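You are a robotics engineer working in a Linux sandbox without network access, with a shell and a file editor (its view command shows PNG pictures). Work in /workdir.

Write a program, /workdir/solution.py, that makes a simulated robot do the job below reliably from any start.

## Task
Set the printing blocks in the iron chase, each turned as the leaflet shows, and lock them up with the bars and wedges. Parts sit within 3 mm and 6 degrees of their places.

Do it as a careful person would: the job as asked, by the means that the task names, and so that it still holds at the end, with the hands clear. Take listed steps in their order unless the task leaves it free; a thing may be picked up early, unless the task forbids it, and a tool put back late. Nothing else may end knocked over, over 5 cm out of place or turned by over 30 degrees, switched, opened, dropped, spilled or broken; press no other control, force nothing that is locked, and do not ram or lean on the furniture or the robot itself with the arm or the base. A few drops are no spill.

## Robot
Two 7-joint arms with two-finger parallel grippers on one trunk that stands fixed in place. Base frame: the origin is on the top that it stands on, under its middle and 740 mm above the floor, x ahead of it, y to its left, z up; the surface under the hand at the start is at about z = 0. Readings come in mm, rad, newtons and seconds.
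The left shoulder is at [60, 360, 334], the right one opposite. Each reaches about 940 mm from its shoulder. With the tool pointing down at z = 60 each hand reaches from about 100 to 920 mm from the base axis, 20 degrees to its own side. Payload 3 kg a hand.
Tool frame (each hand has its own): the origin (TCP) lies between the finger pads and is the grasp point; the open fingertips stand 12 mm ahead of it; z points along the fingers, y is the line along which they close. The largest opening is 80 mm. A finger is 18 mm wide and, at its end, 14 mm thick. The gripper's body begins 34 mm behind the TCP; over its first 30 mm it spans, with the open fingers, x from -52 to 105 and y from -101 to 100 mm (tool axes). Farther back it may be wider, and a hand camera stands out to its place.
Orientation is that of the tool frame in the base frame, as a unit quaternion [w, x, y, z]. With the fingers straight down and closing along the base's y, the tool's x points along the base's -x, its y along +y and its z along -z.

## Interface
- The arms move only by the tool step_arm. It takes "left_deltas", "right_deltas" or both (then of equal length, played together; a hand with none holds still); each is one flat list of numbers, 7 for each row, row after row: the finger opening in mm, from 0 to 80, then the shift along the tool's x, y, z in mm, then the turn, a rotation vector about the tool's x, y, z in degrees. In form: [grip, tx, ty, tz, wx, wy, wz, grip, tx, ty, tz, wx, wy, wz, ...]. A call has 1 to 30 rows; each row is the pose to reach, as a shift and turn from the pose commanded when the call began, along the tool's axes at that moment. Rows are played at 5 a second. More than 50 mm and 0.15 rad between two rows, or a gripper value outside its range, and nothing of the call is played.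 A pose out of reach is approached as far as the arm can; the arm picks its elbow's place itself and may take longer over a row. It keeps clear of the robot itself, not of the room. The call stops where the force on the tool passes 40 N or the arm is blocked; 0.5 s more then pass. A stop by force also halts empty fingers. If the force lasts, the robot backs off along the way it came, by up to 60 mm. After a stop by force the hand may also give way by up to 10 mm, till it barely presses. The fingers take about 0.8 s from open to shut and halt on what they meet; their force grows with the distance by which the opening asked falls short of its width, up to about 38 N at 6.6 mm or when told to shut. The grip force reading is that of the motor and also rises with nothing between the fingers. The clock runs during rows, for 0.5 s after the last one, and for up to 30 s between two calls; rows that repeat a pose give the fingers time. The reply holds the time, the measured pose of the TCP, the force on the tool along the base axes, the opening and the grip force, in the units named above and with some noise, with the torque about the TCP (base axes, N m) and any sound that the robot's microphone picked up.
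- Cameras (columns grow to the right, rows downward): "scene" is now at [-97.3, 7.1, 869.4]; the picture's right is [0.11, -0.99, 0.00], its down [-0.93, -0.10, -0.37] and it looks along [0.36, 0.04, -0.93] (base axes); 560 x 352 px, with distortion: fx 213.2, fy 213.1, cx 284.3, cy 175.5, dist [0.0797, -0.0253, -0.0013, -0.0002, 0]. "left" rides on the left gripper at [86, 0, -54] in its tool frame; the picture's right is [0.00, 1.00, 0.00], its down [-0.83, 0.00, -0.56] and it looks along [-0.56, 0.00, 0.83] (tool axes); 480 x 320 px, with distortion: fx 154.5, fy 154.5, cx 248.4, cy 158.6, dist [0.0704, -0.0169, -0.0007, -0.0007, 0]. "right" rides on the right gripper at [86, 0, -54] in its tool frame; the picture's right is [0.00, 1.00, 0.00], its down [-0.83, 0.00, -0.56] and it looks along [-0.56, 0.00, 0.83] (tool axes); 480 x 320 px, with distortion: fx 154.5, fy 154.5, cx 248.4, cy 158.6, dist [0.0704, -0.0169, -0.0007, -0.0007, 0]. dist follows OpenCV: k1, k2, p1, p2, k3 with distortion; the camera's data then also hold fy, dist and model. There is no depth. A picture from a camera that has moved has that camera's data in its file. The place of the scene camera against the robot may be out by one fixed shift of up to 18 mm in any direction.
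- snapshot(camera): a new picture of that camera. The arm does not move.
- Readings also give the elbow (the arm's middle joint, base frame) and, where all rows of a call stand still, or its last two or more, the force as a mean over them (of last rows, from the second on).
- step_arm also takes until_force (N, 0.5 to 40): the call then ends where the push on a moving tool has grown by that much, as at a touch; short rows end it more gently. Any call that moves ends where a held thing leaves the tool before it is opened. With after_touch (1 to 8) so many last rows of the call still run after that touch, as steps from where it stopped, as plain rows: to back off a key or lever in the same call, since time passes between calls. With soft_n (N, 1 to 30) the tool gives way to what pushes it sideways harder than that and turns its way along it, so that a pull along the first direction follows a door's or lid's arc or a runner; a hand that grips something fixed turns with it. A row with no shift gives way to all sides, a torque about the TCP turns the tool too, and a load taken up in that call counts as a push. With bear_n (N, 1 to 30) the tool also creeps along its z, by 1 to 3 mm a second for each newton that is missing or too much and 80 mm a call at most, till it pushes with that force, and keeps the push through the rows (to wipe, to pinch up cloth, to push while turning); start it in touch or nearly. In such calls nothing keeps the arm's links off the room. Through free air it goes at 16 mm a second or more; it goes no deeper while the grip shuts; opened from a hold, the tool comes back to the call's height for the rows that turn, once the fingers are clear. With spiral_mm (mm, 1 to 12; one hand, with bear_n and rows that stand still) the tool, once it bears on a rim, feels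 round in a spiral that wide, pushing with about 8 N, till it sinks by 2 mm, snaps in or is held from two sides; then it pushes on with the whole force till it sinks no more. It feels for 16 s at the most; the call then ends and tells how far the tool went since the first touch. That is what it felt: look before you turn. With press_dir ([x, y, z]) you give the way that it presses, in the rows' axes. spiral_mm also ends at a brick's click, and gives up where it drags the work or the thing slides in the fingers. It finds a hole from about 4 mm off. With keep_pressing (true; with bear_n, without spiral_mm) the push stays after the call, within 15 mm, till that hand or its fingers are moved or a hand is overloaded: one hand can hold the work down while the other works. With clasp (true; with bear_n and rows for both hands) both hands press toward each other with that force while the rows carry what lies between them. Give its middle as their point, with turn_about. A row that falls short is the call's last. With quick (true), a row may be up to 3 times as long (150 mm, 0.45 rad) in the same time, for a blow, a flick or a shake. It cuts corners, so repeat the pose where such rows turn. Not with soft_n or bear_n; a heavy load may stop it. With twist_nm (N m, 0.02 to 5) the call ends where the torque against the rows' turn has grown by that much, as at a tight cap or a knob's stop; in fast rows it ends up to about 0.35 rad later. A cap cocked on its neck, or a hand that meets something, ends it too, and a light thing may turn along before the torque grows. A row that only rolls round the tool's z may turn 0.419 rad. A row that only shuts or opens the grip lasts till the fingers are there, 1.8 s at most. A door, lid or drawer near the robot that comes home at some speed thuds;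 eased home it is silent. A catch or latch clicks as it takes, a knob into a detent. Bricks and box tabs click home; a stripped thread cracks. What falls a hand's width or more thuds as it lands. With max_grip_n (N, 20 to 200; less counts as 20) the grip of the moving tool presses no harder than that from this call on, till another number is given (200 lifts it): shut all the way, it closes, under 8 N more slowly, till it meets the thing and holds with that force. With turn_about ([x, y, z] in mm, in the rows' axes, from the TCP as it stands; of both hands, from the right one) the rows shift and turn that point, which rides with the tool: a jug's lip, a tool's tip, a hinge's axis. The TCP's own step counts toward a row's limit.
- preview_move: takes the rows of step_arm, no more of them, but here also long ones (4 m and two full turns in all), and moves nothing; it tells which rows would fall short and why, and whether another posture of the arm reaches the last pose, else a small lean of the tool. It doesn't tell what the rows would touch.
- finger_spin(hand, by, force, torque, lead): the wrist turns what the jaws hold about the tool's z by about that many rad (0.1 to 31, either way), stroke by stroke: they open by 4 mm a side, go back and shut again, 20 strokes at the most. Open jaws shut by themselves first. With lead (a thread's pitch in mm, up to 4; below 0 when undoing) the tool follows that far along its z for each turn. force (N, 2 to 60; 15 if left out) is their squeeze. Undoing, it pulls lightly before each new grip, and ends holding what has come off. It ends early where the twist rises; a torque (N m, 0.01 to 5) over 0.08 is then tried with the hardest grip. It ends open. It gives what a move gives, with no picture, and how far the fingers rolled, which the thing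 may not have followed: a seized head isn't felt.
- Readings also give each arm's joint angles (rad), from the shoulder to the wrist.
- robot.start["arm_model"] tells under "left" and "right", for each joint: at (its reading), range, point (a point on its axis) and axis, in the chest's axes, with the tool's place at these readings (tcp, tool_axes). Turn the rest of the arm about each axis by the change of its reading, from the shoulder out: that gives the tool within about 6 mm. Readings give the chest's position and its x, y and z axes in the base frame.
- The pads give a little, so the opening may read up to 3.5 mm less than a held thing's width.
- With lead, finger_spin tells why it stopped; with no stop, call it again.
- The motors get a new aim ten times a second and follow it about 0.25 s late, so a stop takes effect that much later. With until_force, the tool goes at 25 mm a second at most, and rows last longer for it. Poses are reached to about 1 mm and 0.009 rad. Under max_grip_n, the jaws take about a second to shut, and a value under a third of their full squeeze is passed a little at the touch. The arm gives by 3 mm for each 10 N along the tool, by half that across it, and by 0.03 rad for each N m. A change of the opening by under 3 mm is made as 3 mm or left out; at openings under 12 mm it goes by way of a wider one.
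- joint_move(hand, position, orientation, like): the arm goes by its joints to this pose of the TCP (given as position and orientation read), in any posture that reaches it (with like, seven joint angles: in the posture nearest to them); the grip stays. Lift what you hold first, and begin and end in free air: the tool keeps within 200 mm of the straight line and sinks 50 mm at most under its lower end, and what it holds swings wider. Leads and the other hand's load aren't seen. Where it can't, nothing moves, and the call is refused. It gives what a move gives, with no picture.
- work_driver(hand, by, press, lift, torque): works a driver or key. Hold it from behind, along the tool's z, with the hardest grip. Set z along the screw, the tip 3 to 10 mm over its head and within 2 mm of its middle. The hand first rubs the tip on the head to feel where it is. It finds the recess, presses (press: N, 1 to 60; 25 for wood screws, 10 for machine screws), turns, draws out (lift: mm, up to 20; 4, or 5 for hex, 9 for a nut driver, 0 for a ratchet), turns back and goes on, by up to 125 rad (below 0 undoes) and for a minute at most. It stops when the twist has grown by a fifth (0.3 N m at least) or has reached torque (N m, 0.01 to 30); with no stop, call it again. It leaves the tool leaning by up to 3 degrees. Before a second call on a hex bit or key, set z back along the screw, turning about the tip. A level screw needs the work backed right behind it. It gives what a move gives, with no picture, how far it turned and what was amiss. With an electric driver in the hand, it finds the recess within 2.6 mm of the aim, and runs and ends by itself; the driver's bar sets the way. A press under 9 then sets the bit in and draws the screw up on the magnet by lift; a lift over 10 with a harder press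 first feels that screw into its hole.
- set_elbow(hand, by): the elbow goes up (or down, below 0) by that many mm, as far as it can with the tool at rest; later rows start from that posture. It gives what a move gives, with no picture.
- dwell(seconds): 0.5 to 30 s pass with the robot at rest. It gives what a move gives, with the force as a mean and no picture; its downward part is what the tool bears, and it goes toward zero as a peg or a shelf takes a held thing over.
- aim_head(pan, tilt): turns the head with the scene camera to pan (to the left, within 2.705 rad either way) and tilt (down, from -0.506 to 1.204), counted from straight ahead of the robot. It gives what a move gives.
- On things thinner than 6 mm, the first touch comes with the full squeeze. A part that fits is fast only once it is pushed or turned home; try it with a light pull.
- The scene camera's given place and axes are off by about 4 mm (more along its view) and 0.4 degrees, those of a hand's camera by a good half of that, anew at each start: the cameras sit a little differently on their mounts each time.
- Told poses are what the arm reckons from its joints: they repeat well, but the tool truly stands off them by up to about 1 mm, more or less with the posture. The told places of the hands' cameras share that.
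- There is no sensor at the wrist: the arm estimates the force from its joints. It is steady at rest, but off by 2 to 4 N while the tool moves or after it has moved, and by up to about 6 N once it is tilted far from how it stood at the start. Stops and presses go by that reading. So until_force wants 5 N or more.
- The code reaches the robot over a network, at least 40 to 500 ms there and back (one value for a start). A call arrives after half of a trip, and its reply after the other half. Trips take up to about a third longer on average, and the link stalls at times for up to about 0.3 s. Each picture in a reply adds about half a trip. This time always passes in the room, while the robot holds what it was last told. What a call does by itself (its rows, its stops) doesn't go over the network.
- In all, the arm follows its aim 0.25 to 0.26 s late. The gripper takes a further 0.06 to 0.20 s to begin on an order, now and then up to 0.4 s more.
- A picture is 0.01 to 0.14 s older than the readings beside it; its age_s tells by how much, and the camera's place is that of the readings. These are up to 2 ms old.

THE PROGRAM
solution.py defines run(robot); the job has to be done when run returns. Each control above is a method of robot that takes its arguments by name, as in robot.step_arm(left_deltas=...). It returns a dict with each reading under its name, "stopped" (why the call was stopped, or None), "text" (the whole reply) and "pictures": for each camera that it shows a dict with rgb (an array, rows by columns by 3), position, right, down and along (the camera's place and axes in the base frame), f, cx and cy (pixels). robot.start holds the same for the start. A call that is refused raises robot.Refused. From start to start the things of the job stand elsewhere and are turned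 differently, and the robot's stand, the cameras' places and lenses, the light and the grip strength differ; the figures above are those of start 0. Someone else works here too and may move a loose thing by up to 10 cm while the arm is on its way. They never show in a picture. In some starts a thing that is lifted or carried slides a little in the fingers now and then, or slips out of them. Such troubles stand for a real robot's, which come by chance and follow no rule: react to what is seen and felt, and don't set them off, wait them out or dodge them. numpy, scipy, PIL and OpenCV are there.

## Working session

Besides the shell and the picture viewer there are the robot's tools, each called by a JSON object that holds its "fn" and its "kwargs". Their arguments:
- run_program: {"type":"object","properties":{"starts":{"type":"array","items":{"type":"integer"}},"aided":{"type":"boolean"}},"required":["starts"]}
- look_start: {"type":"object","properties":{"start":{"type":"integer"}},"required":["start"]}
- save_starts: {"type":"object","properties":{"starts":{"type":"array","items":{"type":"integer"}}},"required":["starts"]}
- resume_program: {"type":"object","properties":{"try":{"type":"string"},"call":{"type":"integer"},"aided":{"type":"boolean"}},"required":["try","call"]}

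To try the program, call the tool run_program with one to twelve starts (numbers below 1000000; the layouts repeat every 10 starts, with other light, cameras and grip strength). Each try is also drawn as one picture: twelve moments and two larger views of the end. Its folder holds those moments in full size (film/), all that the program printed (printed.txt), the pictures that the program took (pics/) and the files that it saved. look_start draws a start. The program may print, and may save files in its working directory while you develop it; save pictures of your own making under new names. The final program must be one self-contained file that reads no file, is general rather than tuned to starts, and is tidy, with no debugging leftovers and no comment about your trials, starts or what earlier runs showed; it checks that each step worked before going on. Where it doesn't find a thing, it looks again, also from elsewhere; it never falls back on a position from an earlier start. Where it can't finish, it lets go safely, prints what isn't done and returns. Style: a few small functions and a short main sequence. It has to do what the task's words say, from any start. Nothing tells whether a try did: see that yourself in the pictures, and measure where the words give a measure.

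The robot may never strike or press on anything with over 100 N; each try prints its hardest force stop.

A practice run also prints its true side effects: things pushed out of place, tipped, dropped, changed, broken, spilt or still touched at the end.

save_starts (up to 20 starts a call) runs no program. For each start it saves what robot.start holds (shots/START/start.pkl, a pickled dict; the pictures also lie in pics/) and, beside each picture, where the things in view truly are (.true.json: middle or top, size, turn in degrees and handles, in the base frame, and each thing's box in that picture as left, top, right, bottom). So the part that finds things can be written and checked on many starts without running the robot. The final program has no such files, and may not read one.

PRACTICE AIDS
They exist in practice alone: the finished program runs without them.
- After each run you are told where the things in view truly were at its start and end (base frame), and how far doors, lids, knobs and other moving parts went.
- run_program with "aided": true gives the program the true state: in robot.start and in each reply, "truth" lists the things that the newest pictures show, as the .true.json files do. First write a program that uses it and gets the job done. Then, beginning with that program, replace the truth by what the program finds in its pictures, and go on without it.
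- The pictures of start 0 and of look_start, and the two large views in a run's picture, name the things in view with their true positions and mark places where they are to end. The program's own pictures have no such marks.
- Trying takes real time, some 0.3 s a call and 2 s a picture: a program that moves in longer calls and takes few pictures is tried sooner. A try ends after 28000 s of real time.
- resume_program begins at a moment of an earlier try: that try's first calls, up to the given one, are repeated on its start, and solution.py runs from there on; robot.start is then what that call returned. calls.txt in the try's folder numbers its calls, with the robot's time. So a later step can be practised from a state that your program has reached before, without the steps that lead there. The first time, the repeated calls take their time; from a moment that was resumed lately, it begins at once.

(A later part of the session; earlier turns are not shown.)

View /workdir/v/a.png

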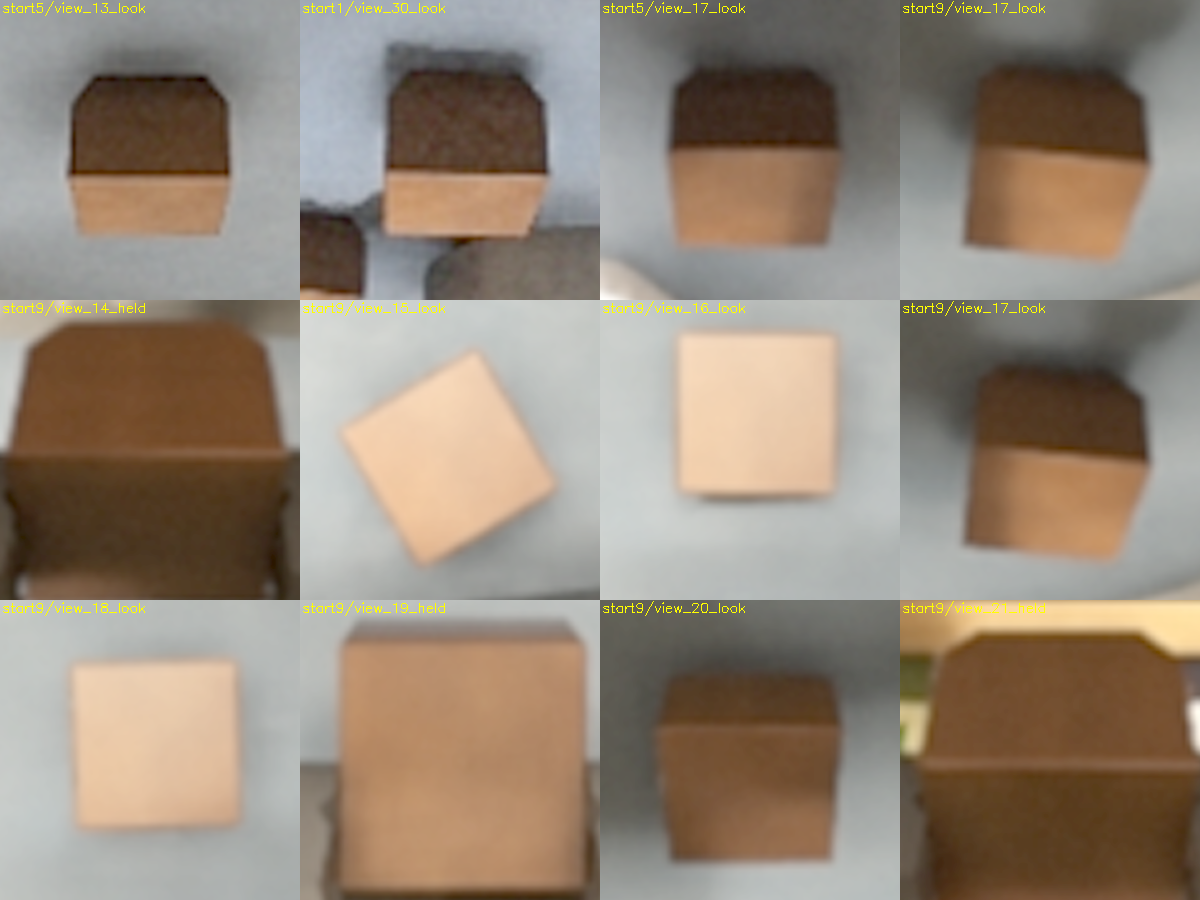

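```bash
cd /workdir; ls dev | head -80; wc -l dev/p*.py dev/log.py; cat dev/build.sh; cat dev/p1_geometry.py
```

```text
args.py
build.sh
cam.py
collect.py
data.py
ed.py
kin.py
layouts.py
log.py
mkcal.py
mkparts.py
mont.py
p1_geometry.py
p2_vision.py
p3_arm.py
p4_cell.py
p5_plans.py
p6_job.py
probe.py
probe2.py
probe3.py
probe4.py
probe_data.py
resume.py
resume0.py
show.sh
t1.py
t10.py
t11.py
t12.py
t13.py
t14.py
t15.py
t16.py
t17.py
t18.py
t19.py
t2.py
t20.py
t3.py
t4.py
t5.py
t6.py
t7.py
t8.py
t9.py
touch.py
views.py
x1.py
x2.py
  145 dev/p1_geometry.py
  322 dev/p2_vision.py
  252 dev/p3_arm.py
  189 dev/p4_cell.py
  177 dev/p5_plans.py
  271 dev/p6_job.py
   29 dev/probe.py
   10 dev/probe2.py
   29 dev/probe3.py
   26 dev/probe4.py
    2 dev/probe_data.py
   33 dev/log.py
 1485 total
cd /workdir/dev; cat p1_geometry.py p2_vision.py p3_arm.py p4_cell.py p5_plans.py p6_job.py "$@" > ../solution.py; python -m py_compile ../solution.py && wc -l ../solution.py
"""Sets the printing blocks in the chase as the leaflet shows and locks them up.

Lengths are in mm, angles of frames in degrees, joint angles in rad. Poses are 4 x 4 matrices.
"""
from collections import Counter, namedtuple
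from contextlib import suppress
from itertools import combinations, product

import cv2
import numpy as np
from scipy import ndimage
from scipy.sparse.csgraph import dijkstra
from scipy.spatial.transform import Rotation

inv = np.linalg.inv
RNG = np.random.default_rng(0)


class Trouble(Exception):
    """A step did not work out."""


class Lost(Trouble):
    """A part is not where it was thought to be."""

    def __init__(self, part, how):
        super().__init__(f"a {part.kind} {how}")
        self.part = part


# ---------------------------------------------------------------- geometry

def frame(x=0, y=0, z=0, yaw=0, pitch=0, roll=0):
    """A pose, or a stack of poses if arrays are given."""
    v = np.stack(np.broadcast_arrays(x, y, z, yaw, pitch, roll), -1).astype(float)
    pose = np.zeros(v.shape[:-1] + (4, 4))
    pose[..., :3, :3] = Rotation.from_euler("ZYX", v[..., 3:], degrees=True).as_matrix()
    pose[..., :3, 3], pose[..., 3, 3] = v[..., :3], 1
    return pose


def apply(pose, points):
    return np.asarray(points, float) @ np.swapaxes(pose[..., :3, :3], -1, -2) + pose[..., None, :3, 3]


def raised(pose, mm):
    return frame(z=mm) @ pose


def heading(pose):
    return np.degrees(np.arctan2(pose[1, 0], pose[0, 0]))


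def difference(a, b):
    """The shift and the rotation vector from pose a to pose b, in a's axes."""
    step = inv(a) @ b
    return step[:3, 3], Rotation.from_matrix(step[:3, :3]).as_rotvec(degrees=True)


def close(a, b, mm, degrees):
    shift, turn = difference(a, b)
    return np.linalg.norm(shift) <= mm and np.linalg.norm(turn) <= degrees


def grid(*axes):
    return np.stack(np.meshgrid(*axes, indexing="ij"), -1).reshape(-1, len(axes)).astype(float)


class Box:
    def __init__(self, pose, size):
        self.pose, self.half = pose, np.array(size) / 2

    def distance(self, points):
        out = np.abs((points - self.pose[:3, 3]) @ self.pose[:3, :3]) - self.half
        return np.linalg.norm(np.maximum(out, 0), axis=-1) + np.minimum(out.max(-1), 0)

    def hides(self, eye, points, margin):
        """Whether the box, grown by the margin, lies between the eye and each point."""
        eye, points = apply(inv(self.pose), [eye]), apply(inv(self.pose), points)
        cuts = (np.array([[[-1]], [[1]]]) * (self.half + margin) - eye) / (points - eye + 1e-9)
        enter, leave = cuts.min(0).max(1), cuts.max(0).min(1)
        return (enter < leave) & (enter < 1) & (leave > 0)


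class Fence(Box):
    """An upright cylinder that the robot keeps its hands out of. It hides nothing."""

    def distance(self, points):
        x, y, z = np.moveaxis(points - self.pose[:3, 3], -1, 0)
        return np.maximum(np.hypot(x, y) - self.half[0], abs(z) - self.half[2])

    def hides(self, eye, points, margin):
        return np.zeros(len(points), bool)


DOWN = frame(pitch=180)


# ---------------------------------------------------------------- the job

# The chase's frame lies on the table under its middle, x to the far side and y to the left.
INNER, OUTER = np.array([175.5, 221]) / 2, np.array([210, 255]) / 2
FLOOR, RIM = 6, 18
NOTCH_WIDTH, NOTCH_DEPTH = 31, 5.5
NEAR_NOTCHES, RIGHT_NOTCH = (65.0, -25.6), 19.7
LEAFLETS, LEAFLET_LEAN = ((422, 302), (303, 264)), 29

BLOCKS, BARS = ("leaf", "petal", "ring", "wave"), ("short bar", "long bar")
SIZES = {"short bar": (134, 14, 14), "long bar": (218, 14, 14), "wedge": (30, 30, 25), **dict.fromkeys(BLOCKS, (45, 45, 28))}
SAME_AFTER = {"leaf": 90, "petal": 360, "ring": 90, "wave": 360, "short bar": 180, "long bar": 180, "wedge": 90}
# The ranges of hue and warmth that a part's top shows.
TINTS = {"leaf": ((-1, -.3), (.1, 1)), "petal": ((.17, .8), (.25, 1.3)), "ring": ((.18, .7), (-.2, .45)),
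         "wave": ((-.05, .17), (-.35, .35)), "wedge": ((-.01, .2), (.25, 1.1)),
         "short bar": ((-.25, .02), (.17, 1.1)), "long bar": ((-.25, .02), (.17, 1.1))}

# The leaflet's rows, from the far one on, each from the left: kind and turn.
PATTERN = [[("leaf", 0), ("petal", 180), ("petal", 90), ("leaf", 0)],
           [("ring", 0), ("petal", -90), ("petal", 0), ("ring", 0)],
           [("wave", 0), ("wave", 0), ("wave", 0), ("wave", 0)]]


class Part(Box):
    def __init__(self, kind, pose):
        super().__init__(pose, SIZES[kind])
        self.kind, self.rating = kind, 0

    def poses_alike(self):
        return self.pose @ frame(yaw=np.arange(0, 360, SAME_AFTER[self.kind]))

    def nearest_alike(self, pose):
        """Of the poses that look the same as this part's, the one that is turned least from the given one."""
        return max(self.poses_alike(), key=lambda alike: alike[:3, 0] @ pose[:3, 0])


def places():
    """Every part at its place in the chase's frame, in the leaflet's order."""
    far, left = INNER
    spots = [(kind, far - 22.5 - 45 * r, left - 22.5 - 45 * c, turn)
             for r, row in enumerate(PATTERN) for c, (kind, turn) in enumerate(row)]
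    spots += [("short bar", far - 67.5, left - 187, 0), ("long bar", far - 142, 0, 90)]
    spots += [("wedge", far - 165, y, 0) for y in NEAR_NOTCHES] + [("wedge", RIGHT_NOTCH, left - 210.2, 90)]
    return [Part(kind, frame(x, y, FLOOR + SIZES[kind][2] / 2, turn)) for kind, x, y, turn in spots]


PLACES = places()
```

```bash
cd /workdir; cat dev/p2_vision.py
```

```text
# ---------------------------------------------------------------- pictures

class View:
    """A hand camera's picture, with what the gripper hides of it."""

    def __init__(self, picture, tool, opening, mount, chase=None):
        self.lens, self.image, self.blurred = picture, picture["rgb"].astype(np.float32), {}
        self.tool, self.chase, correction = tool, chase, tool @ mount @ inv(tool)
        self.eye = apply(correction, [picture["position"]])[0]
        self.axes = np.array([picture["right"], picture["down"], picture["along"]]) @ correction[:3, :3].T
        self.cover = [Box(tool @ frame(z=-70), (48, 204, 72))]
        for side in (-1, 1):
            self.cover += [Box(tool @ frame(0, side * (opening / 2 + 7), 3), (18, 14, 18)),
                           Box(tool @ frame(0, side * (opening / 2 + 17), -20), (21, 20, 30))]

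    def pixels(self, points):
        local = (points - self.eye) @ self.axes.T
        x, y = np.moveaxis(np.clip(local[..., :2] / np.maximum(local[..., 2:], 1), -1.75, 1.75), -1, 0)
        k1, k2, p1, p2, k3 = self.lens["dist"]
        r = np.minimum(x * x + y * y, 3.2)
        gain = 1 + r * (k1 + r * (k2 + r * k3))
        return np.stack([self.lens["cx"] + self.lens["f"] * (x * gain + 2 * p1 * x * y + p2 * (r + 2 * x * x)),
                         self.lens["cy"] + self.lens["fy"] * (y * gain + 2 * p2 * x * y + p1 * (r + 2 * y * y))], -1)

    def colours(self, pixels, blur):
        if blur not in self.blurred:
            self.blurred[blur] = cv2.GaussianBlur(self.image, (0, 0), blur)
        at = pixels.astype(np.float32).reshape(len(pixels), -1, 2)
        found = cv2.remap(self.blurred[blur], at, None, cv2.INTER_CUBIC, borderMode=cv2.BORDER_REPLICATE)
        return np.maximum(found, 0).reshape(pixels.shape[:-1] + (3,))

    def sees(self, points, boxes=(), margin=1):
        flat = points.reshape(-1, 3)
        pixels = self.pixels(flat)
        seen = ((pixels > 2) & (pixels < np.array(self.image.shape[1::-1]) - 3)).all(1)
        for box, grow in [(b, 1.5) for b in self.cover] + [(b, margin) for b in boxes]:
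            seen &= ~box.hides(self.eye, flat, grow)
        return seen.reshape(points.shape[:-1])

    def plane(self, xs, ys, z, blur):
        """The colours on a level grid, and its points."""
        points = grid(xs, ys, [z]).reshape(len(xs), len(ys), 3)
        return self.colours(self.pixels(points), blur), points

    def grain(self, point):
        """The size of a pixel at this point."""
        return max((point - self.eye) @ self.axes[2], 40) / self.lens["f"]


def tint(colours):
    """Hue (green to purple) and warmth (blue to orange); the light changes mostly the warmth."""
    red, green, blue = np.moveaxis(np.log(colours + 8), -1, 0)
    return .8 * red + .6 * blue - 1.4 * green, .6 * red - .8 * blue + .2 * green


def coloured_like(kind, colours, margin=0):
    hue, warmth = tint(colours)
    (h0, h1), (w0, w1) = np.add(TINTS[kind], (-margin, margin))
    return (h0 < hue) & (hue < h1) & (w0 < warmth) & (warmth < w1)


def ink(kind, x, y):
    """Where a block's face is inked."""
    big, small = np.maximum(abs(x), abs(y)), np.minimum(abs(x), abs(y))
    if kind == "leaf":
        leaves = big - small < 9.5 * np.sin(np.pi * np.minimum((big + small + 3) / 40, 1))
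        return leaves | (np.hypot(big - 15.8, small) < 2.5)
    if kind == "ring":
        return (abs(np.hypot(x, y) - 18) < 2) | (np.hypot(big - 7.9, small) < 5.3)
    if kind == "wave":
        lower = np.hypot(x + 22.7, abs(y) - 22.5)
        radius = np.where(lower < 24.4, lower, np.hypot(x + 5, y))
        return (radius < 22.5) & (radius % 6.3 < 3.7)
    radius, off = np.hypot(x - 22.7, y - 22.7), abs(np.arctan2(22.7 - y, 22.7 - x) % (np.pi / 8) - np.pi / 16)
    along, across = radius * np.cos(off) - 34.8, radius * np.sin(off)
    return (radius < 9.9) | (radius > 12.6) & (along < 0) & (across < 6 + .19 * along) | (np.hypot(along, across) < 6)


def face_shade(kind, points, blur):
    """How light a block's face is at these points, when blurred by so many mm."""
    x, y = np.mgrid[-32:32.1:.5, -32:32.1:.5]
    shade = np.where(np.maximum(abs(x), abs(y)) > 22.5, .1, 1. - ink(kind, x, y))
    return ndimage.map_coordinates(ndimage.gaussian_filter(shade, 2 * blur), (points[..., :2].T + 32) * 2, order=1).T


def print_rating(view, kind, pose, boxes, blur):
    """A function that rates poses of a block near this one by the likeness of its print."""
    points = grid(np.linspace(-21, 21, 20), np.linspace(-21, 21, 20), [14.5])
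    points, eye = points[view.sees(apply(pose, points), boxes)], apply(inv(pose), [view.eye])[0]
    if len(points) < 240 or eye[2] < .35 * np.linalg.norm(eye):
        return None
    near = np.exp(-np.sum((points[:, None] - points) ** 2, -1) / (60 * blur ** 2))

    def detail(values):
        values = values - values @ (near / near.sum(0))
        return values / (np.linalg.norm(values, axis=-1, keepdims=True) + .05)
    wanted = detail(np.log(face_shade(kind, points * 1.02, .85 * blur * view.grain(pose[:3, 3])) + .5))
    return lambda poses: detail(np.log(view.colours(view.pixels(apply(poses, points)), blur - .6)[..., 1] + 10)) @ wanted


def chase_edges(eye):
    """The chase's outer edge, and the top and foot of the inner walls that face the eye."""
    (x, y), half, deep = INNER, NOTCH_WIDTH / 2, NOTCH_DEPTH
    line = [(x, y), (-x, y)]
    for at in NEAR_NOTCHES:
        line += [(-x, at + half), (-x - deep, at + half), (-x - deep, at - half), (-x, at - half)]
    line += [(-x, -y), (RIGHT_NOTCH - half, -y), (RIGHT_NOTCH - half, -y - deep),
             (RIGHT_NOTCH + half, -y - deep), (RIGHT_NOTCH + half, -y), (x, -y), (x, y)]
    edges = []
    for a, b in zip(np.array(line), np.array(line[1:])):
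        inward = (b - a)[::-1] * [-1, 1] / np.linalg.norm(b - a)
        if inward @ (eye[:2] - a) > .15 * eye[2]:
            edges += [(np.r_[a, z], np.r_[b, z]) for z in (FLOOR, RIM)]
    corners = np.c_[OUTER * [(1, 1), (-1, 1), (-1, -1), (1, -1), (1, 1)], np.full(5, RIM)]
    return edges + list(zip(corners, corners[1:]))


def box_edges(kind, eye):
    """The edges of a part's faces that face the eye; a wedge's tapered foot is left out."""
    corners, edges = grid(*[(-1, 1)] * 3) * (np.array(SIZES[kind]) - .4) / 2, []
    corners[::2, 2] += 5.5 * (kind == "wedge")
    for a, b in combinations(corners, 2):
        if (a != b).sum() == 1 and ((eye - a) * np.sign(a))[a == b].max() > .1 * np.linalg.norm(eye):
            edges.append((a, b))
    return edges


def edge_rating(view, kind, pose, boxes, blur):
    """A function that rates poses near this one by the contrast along the edges that are in sight."""
    eye, pieces = apply(inv(pose), [view.eye])[0], []
    for a, b in chase_edges(eye) if kind == "chase" else box_edges(kind, eye):
        count = int(np.ceil(np.sqrt(np.linalg.norm(b - a) / 6)))
        pieces += list(np.linspace(a, b, 4 * count + 2)[1:-1].reshape(count, 4, 3))
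    pieces = np.reshape(pieces, (-1, 4, 3))
    pieces = pieces[view.sees(apply(pose, pieces), boxes).all(1)]
    if len(pieces) < 6:
        return None
    pixels = view.pixels(apply(pose, pieces))
    across = (pixels[:, -1:] - pixels[:, :1])[..., ::-1] * [1, -1]
    across *= blur / (np.linalg.norm(across, axis=-1, keepdims=True) + 1e-6)
    light = view.colours(pixels, 6).mean((1, 2)) + 20

    def rate(poses):
        at = view.pixels(apply(poses, pieces.reshape(-1, 3))).reshape(len(poses), -1, 4, 2)
        step = (view.colours(at + across, blur) - view.colours(at - across, blur)).mean(2)
        contrast = np.linalg.norm(step, axis=-1) / light
        return (contrast / (contrast + .5)).mean(1)
    return rate


def climb(rate, spread, rounds, count=80):
    """The best rated values within about this spread, and their rating."""
    tries, limit = RNG.uniform(-1, 1, (4 * count, len(spread))) * spread, 1.5 * np.array(spread)
    for _ in range(rounds):
        ratings = rate(tries)
        best = tries[np.argsort(-ratings)[:count // 6]]
        mix = RNG.normal(size=(count, len(best))) / np.sqrt(len(best))
        tries = np.vstack([best[:1], best[:4].mean(0) + 1.2 * mix @ (best - best[0])]).clip(-limit, limit)
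    return best[0], ratings.max()


def joint_rating(views, kind, pose, boxes, blur):
    """A function that rates poses near this one in all the views that show it, or None."""
    raters = [(print_rating if kind in BLOCKS else edge_rating)(view, kind, pose, boxes, blur) for view in views]
    if any(raters):
        return lambda poses: np.mean([rate(poses) for rate in raters if rate], 0)
    return None


def fit(views, kind, pose, boxes, slack):
    """The pose that the views show within the slack (x, y, z, yaw, pitch, roll) of this one, and its rating."""
    rating, slack = 0, np.array(slack, float)
    rounds, count = (14, 90) if slack.all() else (6, 42) if kind in BLOCKS else (9, 80)
    for blur, spread, pull in ((2.0, slack, .04 / slack[0]), (1.0, np.minimum(slack, 2.5), 0)):
        rate = joint_rating(views, kind, pose, boxes, blur)
        if not rate:
            return pose, 0
        best, rating = climb(lambda tries: rate(pose @ frame(*tries.T)) - pull * np.hypot(*tries.T[:2]),
                             spread, rounds, count)
        pose = pose @ frame(*best)
    return pose, rating


def find_chase(view):
    """The chase's pose, and its rating, in a view from high up: it is grey where the table around it is blue."""
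    colours, points = view.plane(np.arange(90, 520, 2), np.arange(-450, 450, 2), RIM, 1)
    warmth = tint(colours)[1]
    grey = np.clip(warmth - np.median(warmth), 0, .12)
    shape = np.pad(np.ones(OUTER.astype(int), np.float32), 10)
    _, _, _, (j, i) = cv2.minMaxLoc(cv2.matchTemplate(grey, shape, cv2.TM_CCOEFF))
    x, y, _ = points[i + len(shape) // 2, j + len(shape.T) // 2]
    return fit([view], "chase", frame(x, y), (), (4, 4, 0, 6, 0, 0))


def calibrate(views, chase):
    """The correction of a camera's mount, and the chase's pose, that agree best with views from all round."""
    mount = np.eye(4)
    for blur, mm, tilt in ((2.5, 6, 0), (1.5, 2, 0), (1, .7, .3)):
        raters = [(edge_rating(view, "chase", chase, (), blur), view.tool) for view in views]

        def poses(values):
            x, y, z, pitch, roll, *place = values.T
            return mount @ frame(x, y, z, 0, pitch, roll), chase @ frame(place[0], place[1], 0, place[2])

        def rate(tries):
            mounts, chases = poses(tries)
            return np.mean([rater(tool @ inv(tool @ mounts) @ chases) for rater, tool in raters], 0)
        best, rating = climb(rate, (mm, mm, mm, tilt, tilt, mm, mm, mm / 2), 20, 120)
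        mount, chase = poses(best)
    return mount, chase, rating


def find_leaflet(views, width, length):
    """A box behind a leaflet's leaning front, which is lighter than what lies around it, and its rating."""
    def outline(grow):
        y, z = np.array([[-1, 1, 1, -1, -1], [-1, -1, 1, 1, -1]]) * [[width / 2 + grow], [length / 2 + grow]]
        corners = np.c_[0 * y, y, z + length / 2]
        return np.linspace(corners[:-1], corners[1:], 12)[1:-1].reshape(-1, 3)

    def rate(spots, reach):
        points = apply(frame(*spots.T[:2], 0, spots[:, 2], LEAFLET_LEAN), np.vstack([outline(-reach), outline(reach)]))
        light = np.log([view.colours(view.pixels(points), 1)[..., 0] + 10 for view in views])
        return np.clip(light[..., :40] - light[..., 40:], -.5, .5).mean((0, 2))
    spots = grid(np.arange(440, 640, 8), np.arange(-600, 601, 12), np.arange(-20, 21, 4))
    spot = spots[np.concatenate([rate(some, 9) for some in np.array_split(spots, 20)]).argmax()]
    best, rating = climb(lambda tries: rate(spot + tries, 4), (8, 12, 4), 8)
    x, y, yaw = spot + best
    return Box(frame(x, y, 0, yaw, LEAFLET_LEAN) @ frame(60, 0, length / 2), (120, width, length)), rating


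def guess_blocks(view, kind, xs, ys):
    """Poses on a 2 mm grid where colour and print are roughly those of a block of this kind."""
    colours, _ = view.plane(xs, ys, 28, 1)
    picture, yaws = np.log(colours[..., 1] + 10), np.arange(0, SAME_AFTER[kind], 10)
    patch = grid(np.arange(-26, 27, 2), np.arange(-26, 27, 2), [0]).reshape(27, 27, 3)
    shapes = [np.log(face_shade(kind, apply(frame(yaw=-yaw), patch), 2.5) + .5) for yaw in yaws]
    likeness = np.array([cv2.matchTemplate(picture, np.float32(shape), cv2.TM_CCOEFF_NORMED) for shape in shapes])
    best = likeness.max(0) * coloured_like(kind, cv2.blur(colours, (15, 15))[13:-13, 13:-13])
    return [frame(xs[i + 13], ys[j + 13], 14, yaws[likeness[:, i, j].argmax()])
            for i, j in np.argwhere((best == ndimage.maximum_filter(best, 15)) & (best > .56))]


def guess_wood(view, kind, xs, ys, boxes):
    """Poses on a 2 mm grid where patches have the colour and roughly the size of a bar or wedge."""
    length, width, height = SIZES[kind]
    colours, points = view.plane(xs, ys, height / 2, .7)
    wood = coloured_like(kind, colours)
    wood[wood] = view.sees(points[wood], boxes, 3)
    patches, count = ndimage.label(ndimage.binary_opening(wood, np.ones((4, 4))))
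    for patch in range(1, count + 1):
        centre, sides, turn = cv2.minAreaRect(np.float32(points[patches == patch][:, :2]))
        if .8 * length < max(sides) < length + 2.2 * height and .6 * width < min(sides) < width + 1.6 * height:
            turn += 90 * (sides[1] > sides[0])
            yield from frame(*centre, height / 2, turn + np.arange(0, 90 if kind == "wedge" else 1, 18))


def runs_on(view, bar, colour, boxes):
    """Whether a bar's colour is also seen beyond one of its ends."""
    beyond = apply(bar.pose, grid([-1, 1], [-.3, .3], [.99]) * (bar.half + [10, 0, 0]))
    clear = view.sees(beyond, boxes) & ~bar.hides(view.eye, beyond + 30 * (beyond - view.eye), 2)
    there = view.colours(view.pixels(beyond), .7)
    off = np.c_[np.transpose(tint(there)) - tint(colour), np.log((there[:, 0] + 8) / (colour[0] + 8))]
    return (np.abs(off[clear]) < (.1, .25, .7)).all(1).any()


def looks_right(view, part, boxes):
    """Whether most of a part's top is in sight and has its colour."""
    span = np.linspace(-.7, .7, 9)
    top = apply(part.pose, grid(span, span, [1]) * part.half)
    seen = view.sees(top, boxes)
    if seen.mean() < .5:
        return False
    colour = view.colours(view.pixels(top), .7)[seen].mean(0)
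    return coloured_like(part.kind, colour, .02) and not (part.kind in BARS and runs_on(view, part, colour, boxes))


def measure(views, kind, pose, boxes, slack):
    """The part that the views show near this pose, with a rating that is above 1 where it is surely one."""
    pose, rating = fit(views, kind, pose, boxes, slack)
    part = Part(kind, pose)
    if np.mean([looks_right(view, part, boxes) for view in views]) >= .5:
        part.rating = rating / (.67 if kind in BLOCKS else .25)
    return part


def find_parts(view, kinds, middle, reach, boxes):
    """The parts that a view shows on the table, within a reach (x, y) of a point."""
    xs, ys = (np.arange(-r, r, 2) + m for m, r in zip(middle, reach))
    found = []
    for kind in sorted(kinds, key=lambda kind: kind not in BLOCKS):
        guesses = guess_blocks(view, kind, xs, ys) if kind in BLOCKS else guess_wood(view, kind, xs, ys, boxes + found)
        parts = [measure([view], kind, pose, boxes, (5, 5, 0, 10, 0, 0)) for pose in guesses]
        found = best_apart(found + parts)
    return found


def leaning(view, kind, pose, count=1200):
    """Poses that look roughly like this level one in a view, though they lie higher and lean."""
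    size = np.array(SIZES[kind])
    top = pose[:3, 3] + [0, 0, size[2] / 2]
    sight = (view.eye - top) / (view.eye - top)[2]
    centres = top + np.outer(RNG.uniform(-3, 36, count), sight) + RNG.normal(0, 1, (count, 3))
    pitch, roll = (RNG.uniform(-1, 1, (count, 2)) * np.minimum(2800 / size[:2], 50)).T
    return frame(*centres.T, heading(pose) + RNG.normal(0, 100 / size[0], count), pitch, roll) @ frame(z=-size[2] / 2)


def find_fallen(views, kind, spot, boxes):
    """The part that views from several sides show near a spot, level or leaning on something; or None."""
    xs, ys = (np.arange(-150, 150, 2) * (1.6 if kind in BARS else 1) + at for at in spot[:2])
    raise NotImplementedError


def best_apart(parts):
    """The best rated of these parts, leaving out doubtful ones and those that overlap a better one."""
    kept = []
    for part in sorted(parts, key=lambda part: (part.kind != "long bar", -part.rating)):
        inner = apply(part.pose, grid(np.linspace(-.8, .8, 15), [-.5, .5], [0]) * part.half)
        if part.rating > 1 and all(other.distance(inner).min() > 0 for other in kept):
            kept.append(part)
    return kept
```

```bash
cd /workdir; cat dev/p3_arm.py dev/p4_cell.py
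```

```text
# ---------------------------------------------------------------- arms

def balls(radius, *axes):
    points = grid(*axes)
    return np.c_[points, np.full(len(points), radius)]


# The camera's place, and the gripper's body, its rear box and its camera as balls (x, y, z, radius), in the tool's frame.
CAMERA = (86, 0, -54)
GRIPPER = np.vstack([balls(26, [0], np.linspace(-82, 82, 7), [-54]), balls(38, [0], np.linspace(-70, 70, 5), [-82]),
                     balls(21, [-38], [-18, 0, 18], [-52, -72]),
                     [[*CAMERA, 26], [62, 0, -88, 20], [40, 0, -112, 22], [0, 0, -125, 62]]])


def finger_balls(opening):
    one = np.vstack([balls(4, [-6, 0, 6], [4, 12], [9, 3, -3]), balls(9, [-3, 3], [13], [-11]),
                     balls(11, [-2, 2], [17], [-24])]) + [0, opening / 2, 0, 0]
    return np.vstack([one, one * [1, -1, 1, 1]])


def load_balls(part, held):
    """Balls along the lower edges of a part that is held at this pose in the tool's frame."""
    x, y, z = part.half - 2
    ring = balls(4, np.linspace(-x, x, 2 + int(x / 7)), np.linspace(-y, y, 2 + int(y / 7)), [-z])
    return np.c_[apply(held, ring[:, :3]), ring[:, 3]]


class Chain:
    """One arm's kinematics and its links as balls."""

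    def __init__(self, model, chest):
        self.zero = np.array(model["at"])
        self.low, self.high = np.array(model["range"]).T
        self.point, self.axis = np.array(model["point"]) + chest, np.array(model["axis"])
        self.axis /= np.linalg.norm(self.axis, axis=1, keepdims=True)
        self.tool = frame(*(np.array(model["tcp"]) + chest))
        self.tool[:3, :3] = Rotation.from_matrix(np.transpose(model["tool_axes"])).as_matrix()
        self.shoulder, self.mirror = self.point[0], np.sign(self.axis[0, 2])
        shoulder, _, upper, elbow, wrist, _, flange = self.point
        fore = self.axis[4] * np.sign(self.axis[4] @ (elbow - wrist))
        plate = self.axis[5] * self.mirror
        links = [(0, shoulder + s * self.axis[1], 62) for s in (-70, 0, 70)]
        links += [(1, shoulder + t * (upper - shoulder), 66) for t in (.25, .5, .75)]
        links += [(2, elbow + s * self.axis[3], 62) for s in (-55, 0, 55)]
        links += [(4, wrist + s * fore, 62) for s in (300, 220)] + [(4, wrist + 140 * fore + 50 * plate, 56)]
        links += [(4, wrist + s * fore + 80 * plate, 48) for s in (70, 0)] + [(5, wrist, 58)]
        links += [(5, flange - s * self.tool[:3, 2], 52) for s in (60, 110)]
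        self.link, self.centre, self.radius = map(np.array, zip(*links))

    def frames(self, q):
        """For a stack of postures, how each link has moved."""
        out = np.tile(np.eye(4), (len(q), 7, 1, 1))
        turns = Rotation.from_rotvec(((q - self.zero)[..., None] * self.axis).reshape(-1, 3))
        out[..., :3, :3] = turns.as_matrix().reshape(-1, 7, 3, 3)
        out[..., :3, 3] = self.point - (out[..., :3, :3] @ self.point[..., None])[..., 0]
        for j in range(1, 7):
            out[:, j] = out[:, j - 1] @ out[:, j]
        return out

    def forward(self, q):
        return self.frames(np.atleast_2d(q))[:, 6] @ self.tool

    def balls(self, q, extra):
        """The centres and radii of the links' balls, then of the gripper's and the extra ones."""
        frames, hand = self.frames(q), np.vstack([GRIPPER, extra])
        links = apply(frames[:, self.link], self.centre[:, None])[:, :, 0]
        return (np.concatenate([links, apply(frames[:, 6] @ self.tool, hand[:, :3])], 1),
                np.r_[self.radius, hand[:, 3]])

    def solve(self, goal, q, rounds=25):
        """Postures for the goal from these first guesses, and which of them reach it."""
        for _ in range(rounds):
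            frames = self.frames(q)
            tool = frames[:, 6] @ self.tool
            axes = (frames[..., :3, :3] @ self.axis[..., None])[..., 0]
            lever = tool[:, None, :3, 3] - apply(frames, self.point[:, None])[:, :, 0]
            jacobian = np.concatenate([np.cross(axes, lever) / 300, axes], 2)
            turn = Rotation.from_matrix(goal[..., :3, :3] @ np.swapaxes(tool[:, :3, :3], 1, 2)).as_rotvec()
            miss = np.c_[(goal[..., :3, 3] - tool[:, :3, 3]) / 300, turn]
            if np.abs(miss).max() < 1e-4:
                break
            square = np.swapaxes(jacobian, 1, 2) @ jacobian + 5e-4 * np.eye(6)
            step = (jacobian @ np.linalg.solve(square, miss[..., None]))[..., 0]
            step /= np.maximum(1, np.abs(step).max(1, keepdims=True) / .5)
            q = np.clip(q + step, self.low + .07, self.high - .07)
        return q, np.linalg.norm(miss, axis=1) < 2e-3

    def guesses(self, goal):
        away = goal[:3, 3] - self.shoulder
        azimuth = np.arctan2(away[1], away[0])
        roll = (self.mirror * (azimuth - np.arctan2(-goal[0, 1], goal[1, 1])) + .8 + np.pi) % (2 * np.pi) - np.pi - .8
        return np.array([[self.mirror * azimuth - swing, .2, swing, 2.3, twist, .7, roll + whole]
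                         for swing, twist, whole in product((0, -.8, .8), (0, -1, 1), (0, -2 * np.pi * np.sign(roll)))])

    def strain(self, q):
        """How far postures are from an easy one: elbow up, wrist straight, joints off their ends."""
        room = np.minimum(q - self.low, self.high - q)
        return np.abs(q[:, 2]) * .5 + np.abs(q[:, 4]) + 6 * np.maximum(.25 - room, 0).sum(1)

    def parked(self, facing):
        """The posture with the hand high and ahead, and the shoulder's narrow side turned to a point."""
        away = facing[:2] - self.shoulder[:2]
        turn = self.mirror * ((np.arctan2(away[1], away[0]) + np.pi / 2) % np.pi - np.pi / 2)
        return np.array([turn, -.12, -turn, 1.85, 0, 1.34, 0])


def robot_boxes():
    """The camera post, its head facing ahead, and the feet of both arms."""
    boxes = [Box(frame(z=22), (96, 96, 46)), Box(frame(z=65), (140, 74, 44)), Box(frame(-20, 0, 92), (220, 58, 28)),
             Box(frame(-92, 0, 485, pitch=-11.3), (74, 34, 790)), Box(frame(-130, 0, 870), (140, 120, 100))]
    for y in (360, -360):
        boxes += [Box(frame(0, y, 10), (190, 192, 20)), Box(frame(-10, y, 55), (150, 150, 110)),
                  Fence(frame(60, y, 80), (194, 194, 160))]
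        boxes += [Box(frame(60, y, z, turn), (2 * r, .83 * r, height))
                  for z, height, r in ((30, 60, 76), (150, 300, 62)) for turn in (0, 45, 90, 135)]
    return boxes


def room(centres, radii, boxes):
    """For each set of balls, the least gap to the table and the boxes."""
    gaps = [(centres[..., 2] - radii).min(1)]
    low, high = centres.min(0) - radii[:, None], centres.max(0) + radii[:, None]
    for box in boxes:
        reach = np.abs(box.pose[:3, :3]) @ box.half + 30
        near = ((low < box.pose[:3, 3] + reach) & (high > box.pose[:3, 3] - reach)).all(1)
        if near.any():
            gaps.append((box.distance(centres[:, near]) - radii[near]).min(1))
    return np.min(gaps, 0)


def clearance(chain, q, extra, boxes, other):
    """The least gap for each posture: to the table, the boxes, the other arm's balls and the arm itself."""
    centres, radii = chain.balls(q, extra)
    gaps = [room(centres[:, 6:], radii[6:], boxes)]
    for (a, ra), (b, rb) in (((centres[:, 3:], radii[3:]), other),
                             ((centres[:, 12:], radii[12:]), (centres[:, :6], radii[:6]))):
        square = (a * a).sum(-1)[..., None] + (b * b).sum(-1)[:, None] - 2 * a @ np.swapaxes(b, 1, 2)
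        gaps.append((np.sqrt(np.maximum(square, 0)) - ra[:, None] - rb).min((1, 2)))
    return np.min(gaps, 0)


class Arm:
    """One arm's readings and moves."""

    def __init__(self, robot, hand, readings):
        self.robot, self.hand, self.readings = robot, hand, readings
        self.chain = Chain(readings["arm_model"][hand], np.array(readings["chest position"]))
        self.grip, self.mount, self.chase, self.held = 80, np.eye(4), None, None

    def read(self, name):
        return np.array(self.readings[f"{self.hand}_{name}"])

    def pose(self):
        pose = frame(*self.read("position"))
        pose[:3, :3] = Rotation.from_quat(self.read("orientation"), scalar_first=True).as_matrix()
        return pose

    def view(self):
        picture = self.robot.snapshot(camera=self.hand)["pictures"][self.hand]
        return View(picture, self.pose(), self.read("opening"), self.mount, self.chase)

    def holds(self, part):
        return abs(self.read("opening") - SIZES[part.kind][1] + .5) < 3.5

    def note(self, reply):
        """Takes in a reply; False if its call was stopped."""
        self.readings.update(reply)
        if self.held and not self.holds(self.held):
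            part, self.held = self.held, None
            raise Lost(part, "slipped out of the fingers")
        return not reply["stopped"]

    def rows(self, poses):
        rows = [np.r_[self.grip, np.r_[difference(self.pose(), pose)]] for pose in poses]
        return {f"{self.hand}_deltas": np.ravel(rows).tolist()}

    def play(self, poses, **options):
        return self.note(self.robot.step_arm(**self.rows(poses), **options))

    def move(self, *goals, speed=80, **options):
        """Moves in straight lines through the goals; False if it is stopped or falls short."""
        poses, last = [], self.pose()
        for goal in goals:
            shift, turn = difference(last, goal)
            count = int(max(np.linalg.norm(shift) * 5 / speed, np.linalg.norm(turn) / 7)) + 1
            for share in np.arange(1, count + 1) / count:
                step = frame(*shift * share)
                step[:3, :3] = Rotation.from_rotvec(turn * share, degrees=True).as_matrix()
                poses.append(last @ step)
            last = goal
        parts = np.array_split(poses, (len(poses) + 29) // 30)
        return all(self.play(some, **options) for some in parts) and close(self.pose(), last, 6, 3)

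    def set_grip(self, opening):
        if opening != self.grip:
            self.grip = opening
            self.play([self.pose()] * 2)

    def swing(self, q):
        """Goes by the joints to this posture. Close to the robot's body that is refused: there it goes in steps."""
        start = self.read("joint angles")
        for share in (1, .8, .5):
            like = start + share * (q - start)
            goal = self.chain.forward(like)[0]
            turn = Rotation.from_matrix(goal[:3, :3]).as_quat(scalar_first=True)
            with suppress(self.robot.Refused):
                self.note(self.robot.joint_move(hand=self.hand, position=goal[:3, 3].tolist(),
                                                orientation=turn.tolist(), like=like.tolist()))
                arrived = close(self.pose(), goal, 6, 3)
                if share == 1 or not arrived:
                    return arrived
                break
        poses = self.chain.forward(np.linspace(self.read("joint angles"), q, 8)[1:])
        with suppress(self.robot.Refused):
            return "fall short" not in self.robot.preview_move(**self.rows(poses))["text"] and self.move(*poses)
        return False


def find_route(chain, start, goal, gap):
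    """Postures to go through so that straight joint moves keep clear; gap(postures) tells how clear."""
    nodes = np.array([start, goal])
    for spread in (0, 6, 25, 70, 140):
        if spread:
            share = RNG.choice([0, 0, .25, .5, .75, 1, 1], 50)[:, None]
            between = start + share * (goal - start)
            shifts = frame(*RNG.normal(0, spread, (2, 50)), RNG.uniform(0, 50 + 2 * spread, 50))
            poses = shifts @ chain.forward(between)
            vias, _ = chain.solve(poses, between, 8)
            nodes = np.vstack([nodes, vias[gap(vias) > 15]])
        room = np.minimum(gap(nodes), 12)
        tools = chain.forward(nodes)[:, :3, 3]
        span = np.linalg.norm(tools[:, None] - tools, axis=2) + 120 * np.linalg.norm(nodes[:, None] - nodes, axis=2)
        cost, checked = span + 150, set()
        for _ in range(80):
            before = dijkstra(cost, indices=0, return_predecessors=True)[1]
            if before[1] < 0:
                break
            route = [1]
            while route[0]:
                route.insert(0, before[route[0]])
            for a, b in set(zip(route, route[1:])) - checked:
                share = np.linspace(0, 1, int(span[a, b] / 15) + 3)
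                need = np.minimum(room[a] + .1 * span[a, b] * share, room[b] + .1 * span[a, b] * (1 - share))
                if (gap(nodes[a] + share[:, None] * (nodes[b] - nodes[a])) < np.minimum(need, 12) - 2).any():
                    cost[a, b] = cost[b, a] = 0
                    break
                checked.add((a, b))
            else:
                return nodes[route[1:]]
    return None


# ---------------------------------------------------------------- the workplace

HOVER = 50
NO_BALLS = np.zeros((0, 4))


def above(tool, mm=HOVER):
    """The pose, so many mm higher, from which the tool goes along its fingers to this one."""
    return tool @ frame(z=mm / tool[2, 2])


class Cell:
    """What is known of the workplace, and moves that keep clear of it."""

    def __init__(self, robot):
        self.robot, self.readings = robot, dict(robot.start)
        self.arms = [Arm(robot, hand, self.readings) for hand in ("left", "right")]
        self.chase, self.loose, self.laid, self.rim, self.failed = frame(300), [], [], [], []
        self.fixed = robot_boxes() + [Box(frame(800, 0, 500), (100, 3000, 1000))]
        self.leaflets = [Box(frame(620, 0, 135), (280, 1600, 270))]

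    def other(self, arm):
        return self.arms[arm is self.arms[0]]

    def boxes(self, but=None):
        return self.fixed + self.leaflets + self.rim + [part for part in self.loose + self.laid if part is not but]

    def gap(self, arm, extra, boxes, rest):
        other = self.other(arm).chain.balls(rest[None], finger_balls(80))
        return lambda q: clearance(arm.chain, q, extra, boxes, other)

    def posture(self, arm, poses, extra, boxes, margin=2.5, guess=None):
        """The easiest posture at the first pose from which the arm gets clear through them all, or None."""
        poses, hand = np.array(poses), np.vstack([GRIPPER, extra])
        tried = any(arm is failed and close(pose, poses[0], 8, 8) for failed, pose in self.failed)
        if tried or room(apply(poses, hand[:, :3]), hand[:, 3], boxes).min() < min(margin, 2.5):
            return None
        gap = self.gap(arm, extra, boxes, self.other(arm).chain.parked(poses[0][:3, 3]))
        q, good = arm.chain.solve(poses[0], arm.chain.guesses(poses[0]) if guess is None else guess[None])
        first = q = q[good]
        for pose in poses:
            if len(q):
                q, good = arm.chain.solve(pose, q, 8)
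                good &= gap(q) > margin
                first, q = first[good], q[good]
        return first[arm.chain.strain(first).argmin()] if len(q) else None

    def awkwardness(self, arm, q):
        """How strained a posture is, and how close it comes to the robot's body."""
        rest = self.other(arm).chain.parked(arm.chain.forward(q)[0, :3, 3])
        gap = self.gap(arm, NO_BALLS, self.fixed, rest)(q[None])[0]
        return arm.chain.strain(q[None])[0] + max(30 - gap, 0) / 8

    def swing(self, arm, q, load=NO_BALLS):
        """Takes one arm to a posture, above all that may lie on the table."""
        if np.abs(q - arm.read("joint angles")).max() < .02:
            return
        boxes = self.boxes() + [Box(frame(300, 0, 17), (900, 1800, 34))]
        extra = np.vstack([finger_balls(arm.read("opening")), load])
        gap = self.gap(arm, extra, boxes, self.other(arm).read("joint angles"))
        for _ in range(2):
            route = find_route(arm.chain, arm.read("joint angles"), q, gap)
            if route is not None and all(arm.swing(via) for via in route):
                return
        self.failed.append((arm, arm.chain.forward(q)[0]))
        raise Trouble(f"the {arm.hand} arm finds no way")

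    def travel(self, arm, q, load=NO_BALLS):
        """Takes this arm to a posture, with the other one parked out of its way."""
        other = self.other(arm)
        now, rest = other.read("joint angles"), other.chain.parked(arm.chain.forward(q)[0, :3, 3])
        at_rest = np.abs(now - rest)[[1, 3]].max() < .1
        in_way = np.abs(now - rest).max() > .1 and self.gap(arm, NO_BALLS, [], now)(q[None]) < 45
        if in_way or not at_rest:
            if np.linalg.norm(arm.pose()[:2, 3] - other.chain.shoulder[:2]) < 280:
                aside = frame(320, .25 * arm.chain.shoulder[1], 120) @ DOWN
                self.swing(arm, self.posture(arm, [aside], NO_BALLS, []), load)
            self.swing(other, rest)
        self.swing(arm, q, load)

    def view_from(self, pose):
        """A view with a hand at this pose, or None if no arm gets there."""
        for arm in self.arms[::1 if pose[1, 3] > -100 else -1]:
            q = self.posture(arm, [pose], finger_balls(80), self.boxes())
            if q is not None:
                with suppress(Trouble):
                    self.travel(arm, q)
                    return arm.view()
        return None

    def overview(self, y, tilt, turn=0):
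        return self.view_from(frame(340, y, 330, turn, tilt) @ DOWN)

    def views_around(self, spot):
        """Close views of a spot from up to four sides."""
        views = []
        for tilt, turn in product((0, 25, -20, 45), range(0, 360, 45)):
            pose = frame(*spot[:2], 20, turn, tilt) @ frame(z=130) @ DOWN
            if len(views) < 4 and all(np.linalg.norm(view.eye - apply(pose, [CAMERA])) > 100 for view in views):
                views += filter(None, [self.view_from(pose)])
        return views

    def in_chase(self, pose, margin=0):
        return Box(self.chase, (*2 * INNER, 200)).distance(pose[:3, 3]) < margin

    def missing(self):
        return Counter(part.kind for part in PLACES) - Counter(part.kind for part in self.loose + self.laid)

    def take_in(self, view):
        """Brings the loose parts up to date from a view."""
        middle = np.clip(view.eye[1], self.chase[1, 3] - 200, self.chase[1, 3] + 200)
        kinds = {part.kind for part in self.loose} | set(self.missing())
        found = find_parts(view, kinds, (280, middle), (360, 400), self.fixed + self.leaflets + self.rim + self.laid)
        for part in found:
            if self.in_chase(part.pose):
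                part.pose = fit([view], part.kind, raised(part.pose, FLOOR), self.boxes(), (5, 5, 0, 3, 0, 0))[0]
        self.loose = best_apart(found + [part for part in self.loose if not gone(view, part, found, self.boxes(part))])

    def search(self, y):
        """Looks from one place after another, from near this y on, till no part is missing."""
        spots = [(self.chase[1, 3] + side, tilt, turn) for turn in (0, 35, -35)
                 for side in (0, 350, -350, 180, -180, 470, -470) for tilt in (34, 5)]
        for spot in sorted(spots, key=lambda spot: abs(spot[0] - y) + 20 * abs(spot[2])):
            if not self.missing():
                return
            view = self.overview(*spot)
            if view:
                self.take_in(view)


def gone(view, part, found, boxes):
    """Whether a view shows bare table where a part was, or the part is among the ones found."""
    top = apply(part.pose, grid([-.6, 0, .6], [-.3, .3], [1]) * part.half)
    if view.sees(top, boxes + [other for other in found if other.distance(part.pose[:3, 3]) > 0]).all():
        return measure([view], part.kind, part.pose, boxes, (6, 6, 0, 5, 0, 0)).rating < .7
    return False


def find_the_chase(cell):
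    for y, tilt in product((0, 180, -180), (34, 20)):
        view = cell.overview(y, tilt)
        chase, rating = find_chase(view) if view else (None, 0)
        if rating > .27:
            return chase
    raise Trouble("the chase is not to be seen")


def calibrate_arm(cell, arm):
    """Rolls the hand above the chase to learn how its camera sits and where the chase is for this arm."""
    away = cell.chase[:2, 3] - arm.chain.shoulder[:2]
    for shift in np.outer([0, 30, 60, -40, 90], away / np.linalg.norm(away)):
        poses = frame(*cell.chase[:2, 3] + shift, 115, np.arange(0, 360, 30)) @ DOWN
        q = next((q for q in (cell.posture(arm, [pose], finger_balls(80), cell.boxes()) for pose in poses) if q is not None), None)
        if q is None:
            continue
        views = []
        for q[6] in np.arange(-2, 2) * np.pi / 2:
            cell.travel(arm, q)
            views.append(arm.view())
        mount, chase, rating = calibrate(views, cell.chase)
        if rating > .38:
            arm.mount, arm.chase, cell.chase = mount, chase, chase
            return
    raise Trouble(f"the {arm.hand} camera does not show the chase clearly")


def survey(cell):
    """Finds the chase, the leaflets and all parts, and calibrates both hand cameras."""
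    for arm in cell.arms:
        arm.move(raised(arm.pose(), max(400 - arm.pose()[2, 3], 1)), speed=200)
    cell.readings.update(cell.robot.aim_head(pan=0, tilt=1.1))
    cell.chase = find_the_chase(cell)
    cell.fixed.append(Box(cell.chase @ frame(0, 760, 500), (2000, 100, 1000)))
    for arm in cell.arms:
        calibrate_arm(cell, arm)
    for side, (dx, dy) in product((-1, 1), np.eye(2)):
        middle, thick = side * (INNER + OUTER) / 2, OUTER - INNER
        size = (*np.where([dx, dy], thick, 2 * OUTER), RIM)
        cell.rim.append(Box(cell.chase @ frame(dx * middle[0], dy * middle[1], RIM / 2), size))
    spots = [(cell.chase[1, 3] + side, tilt) for side in (-350, 0, 350) for tilt in (34, 0)]
    views = [view for view in (cell.overview(*spot) for spot in spots) if view]
    leaflets = [find_leaflet([view for view in views if view.axes[2, 0] > .3], *size) for size in LEAFLETS]
    if min(rating for _, rating in leaflets) > .2:
        cell.leaflets = [box for box, _ in leaflets]
    for view in views:
        cell.take_in(view)
    cell.search(cell.chase[1, 3])
```

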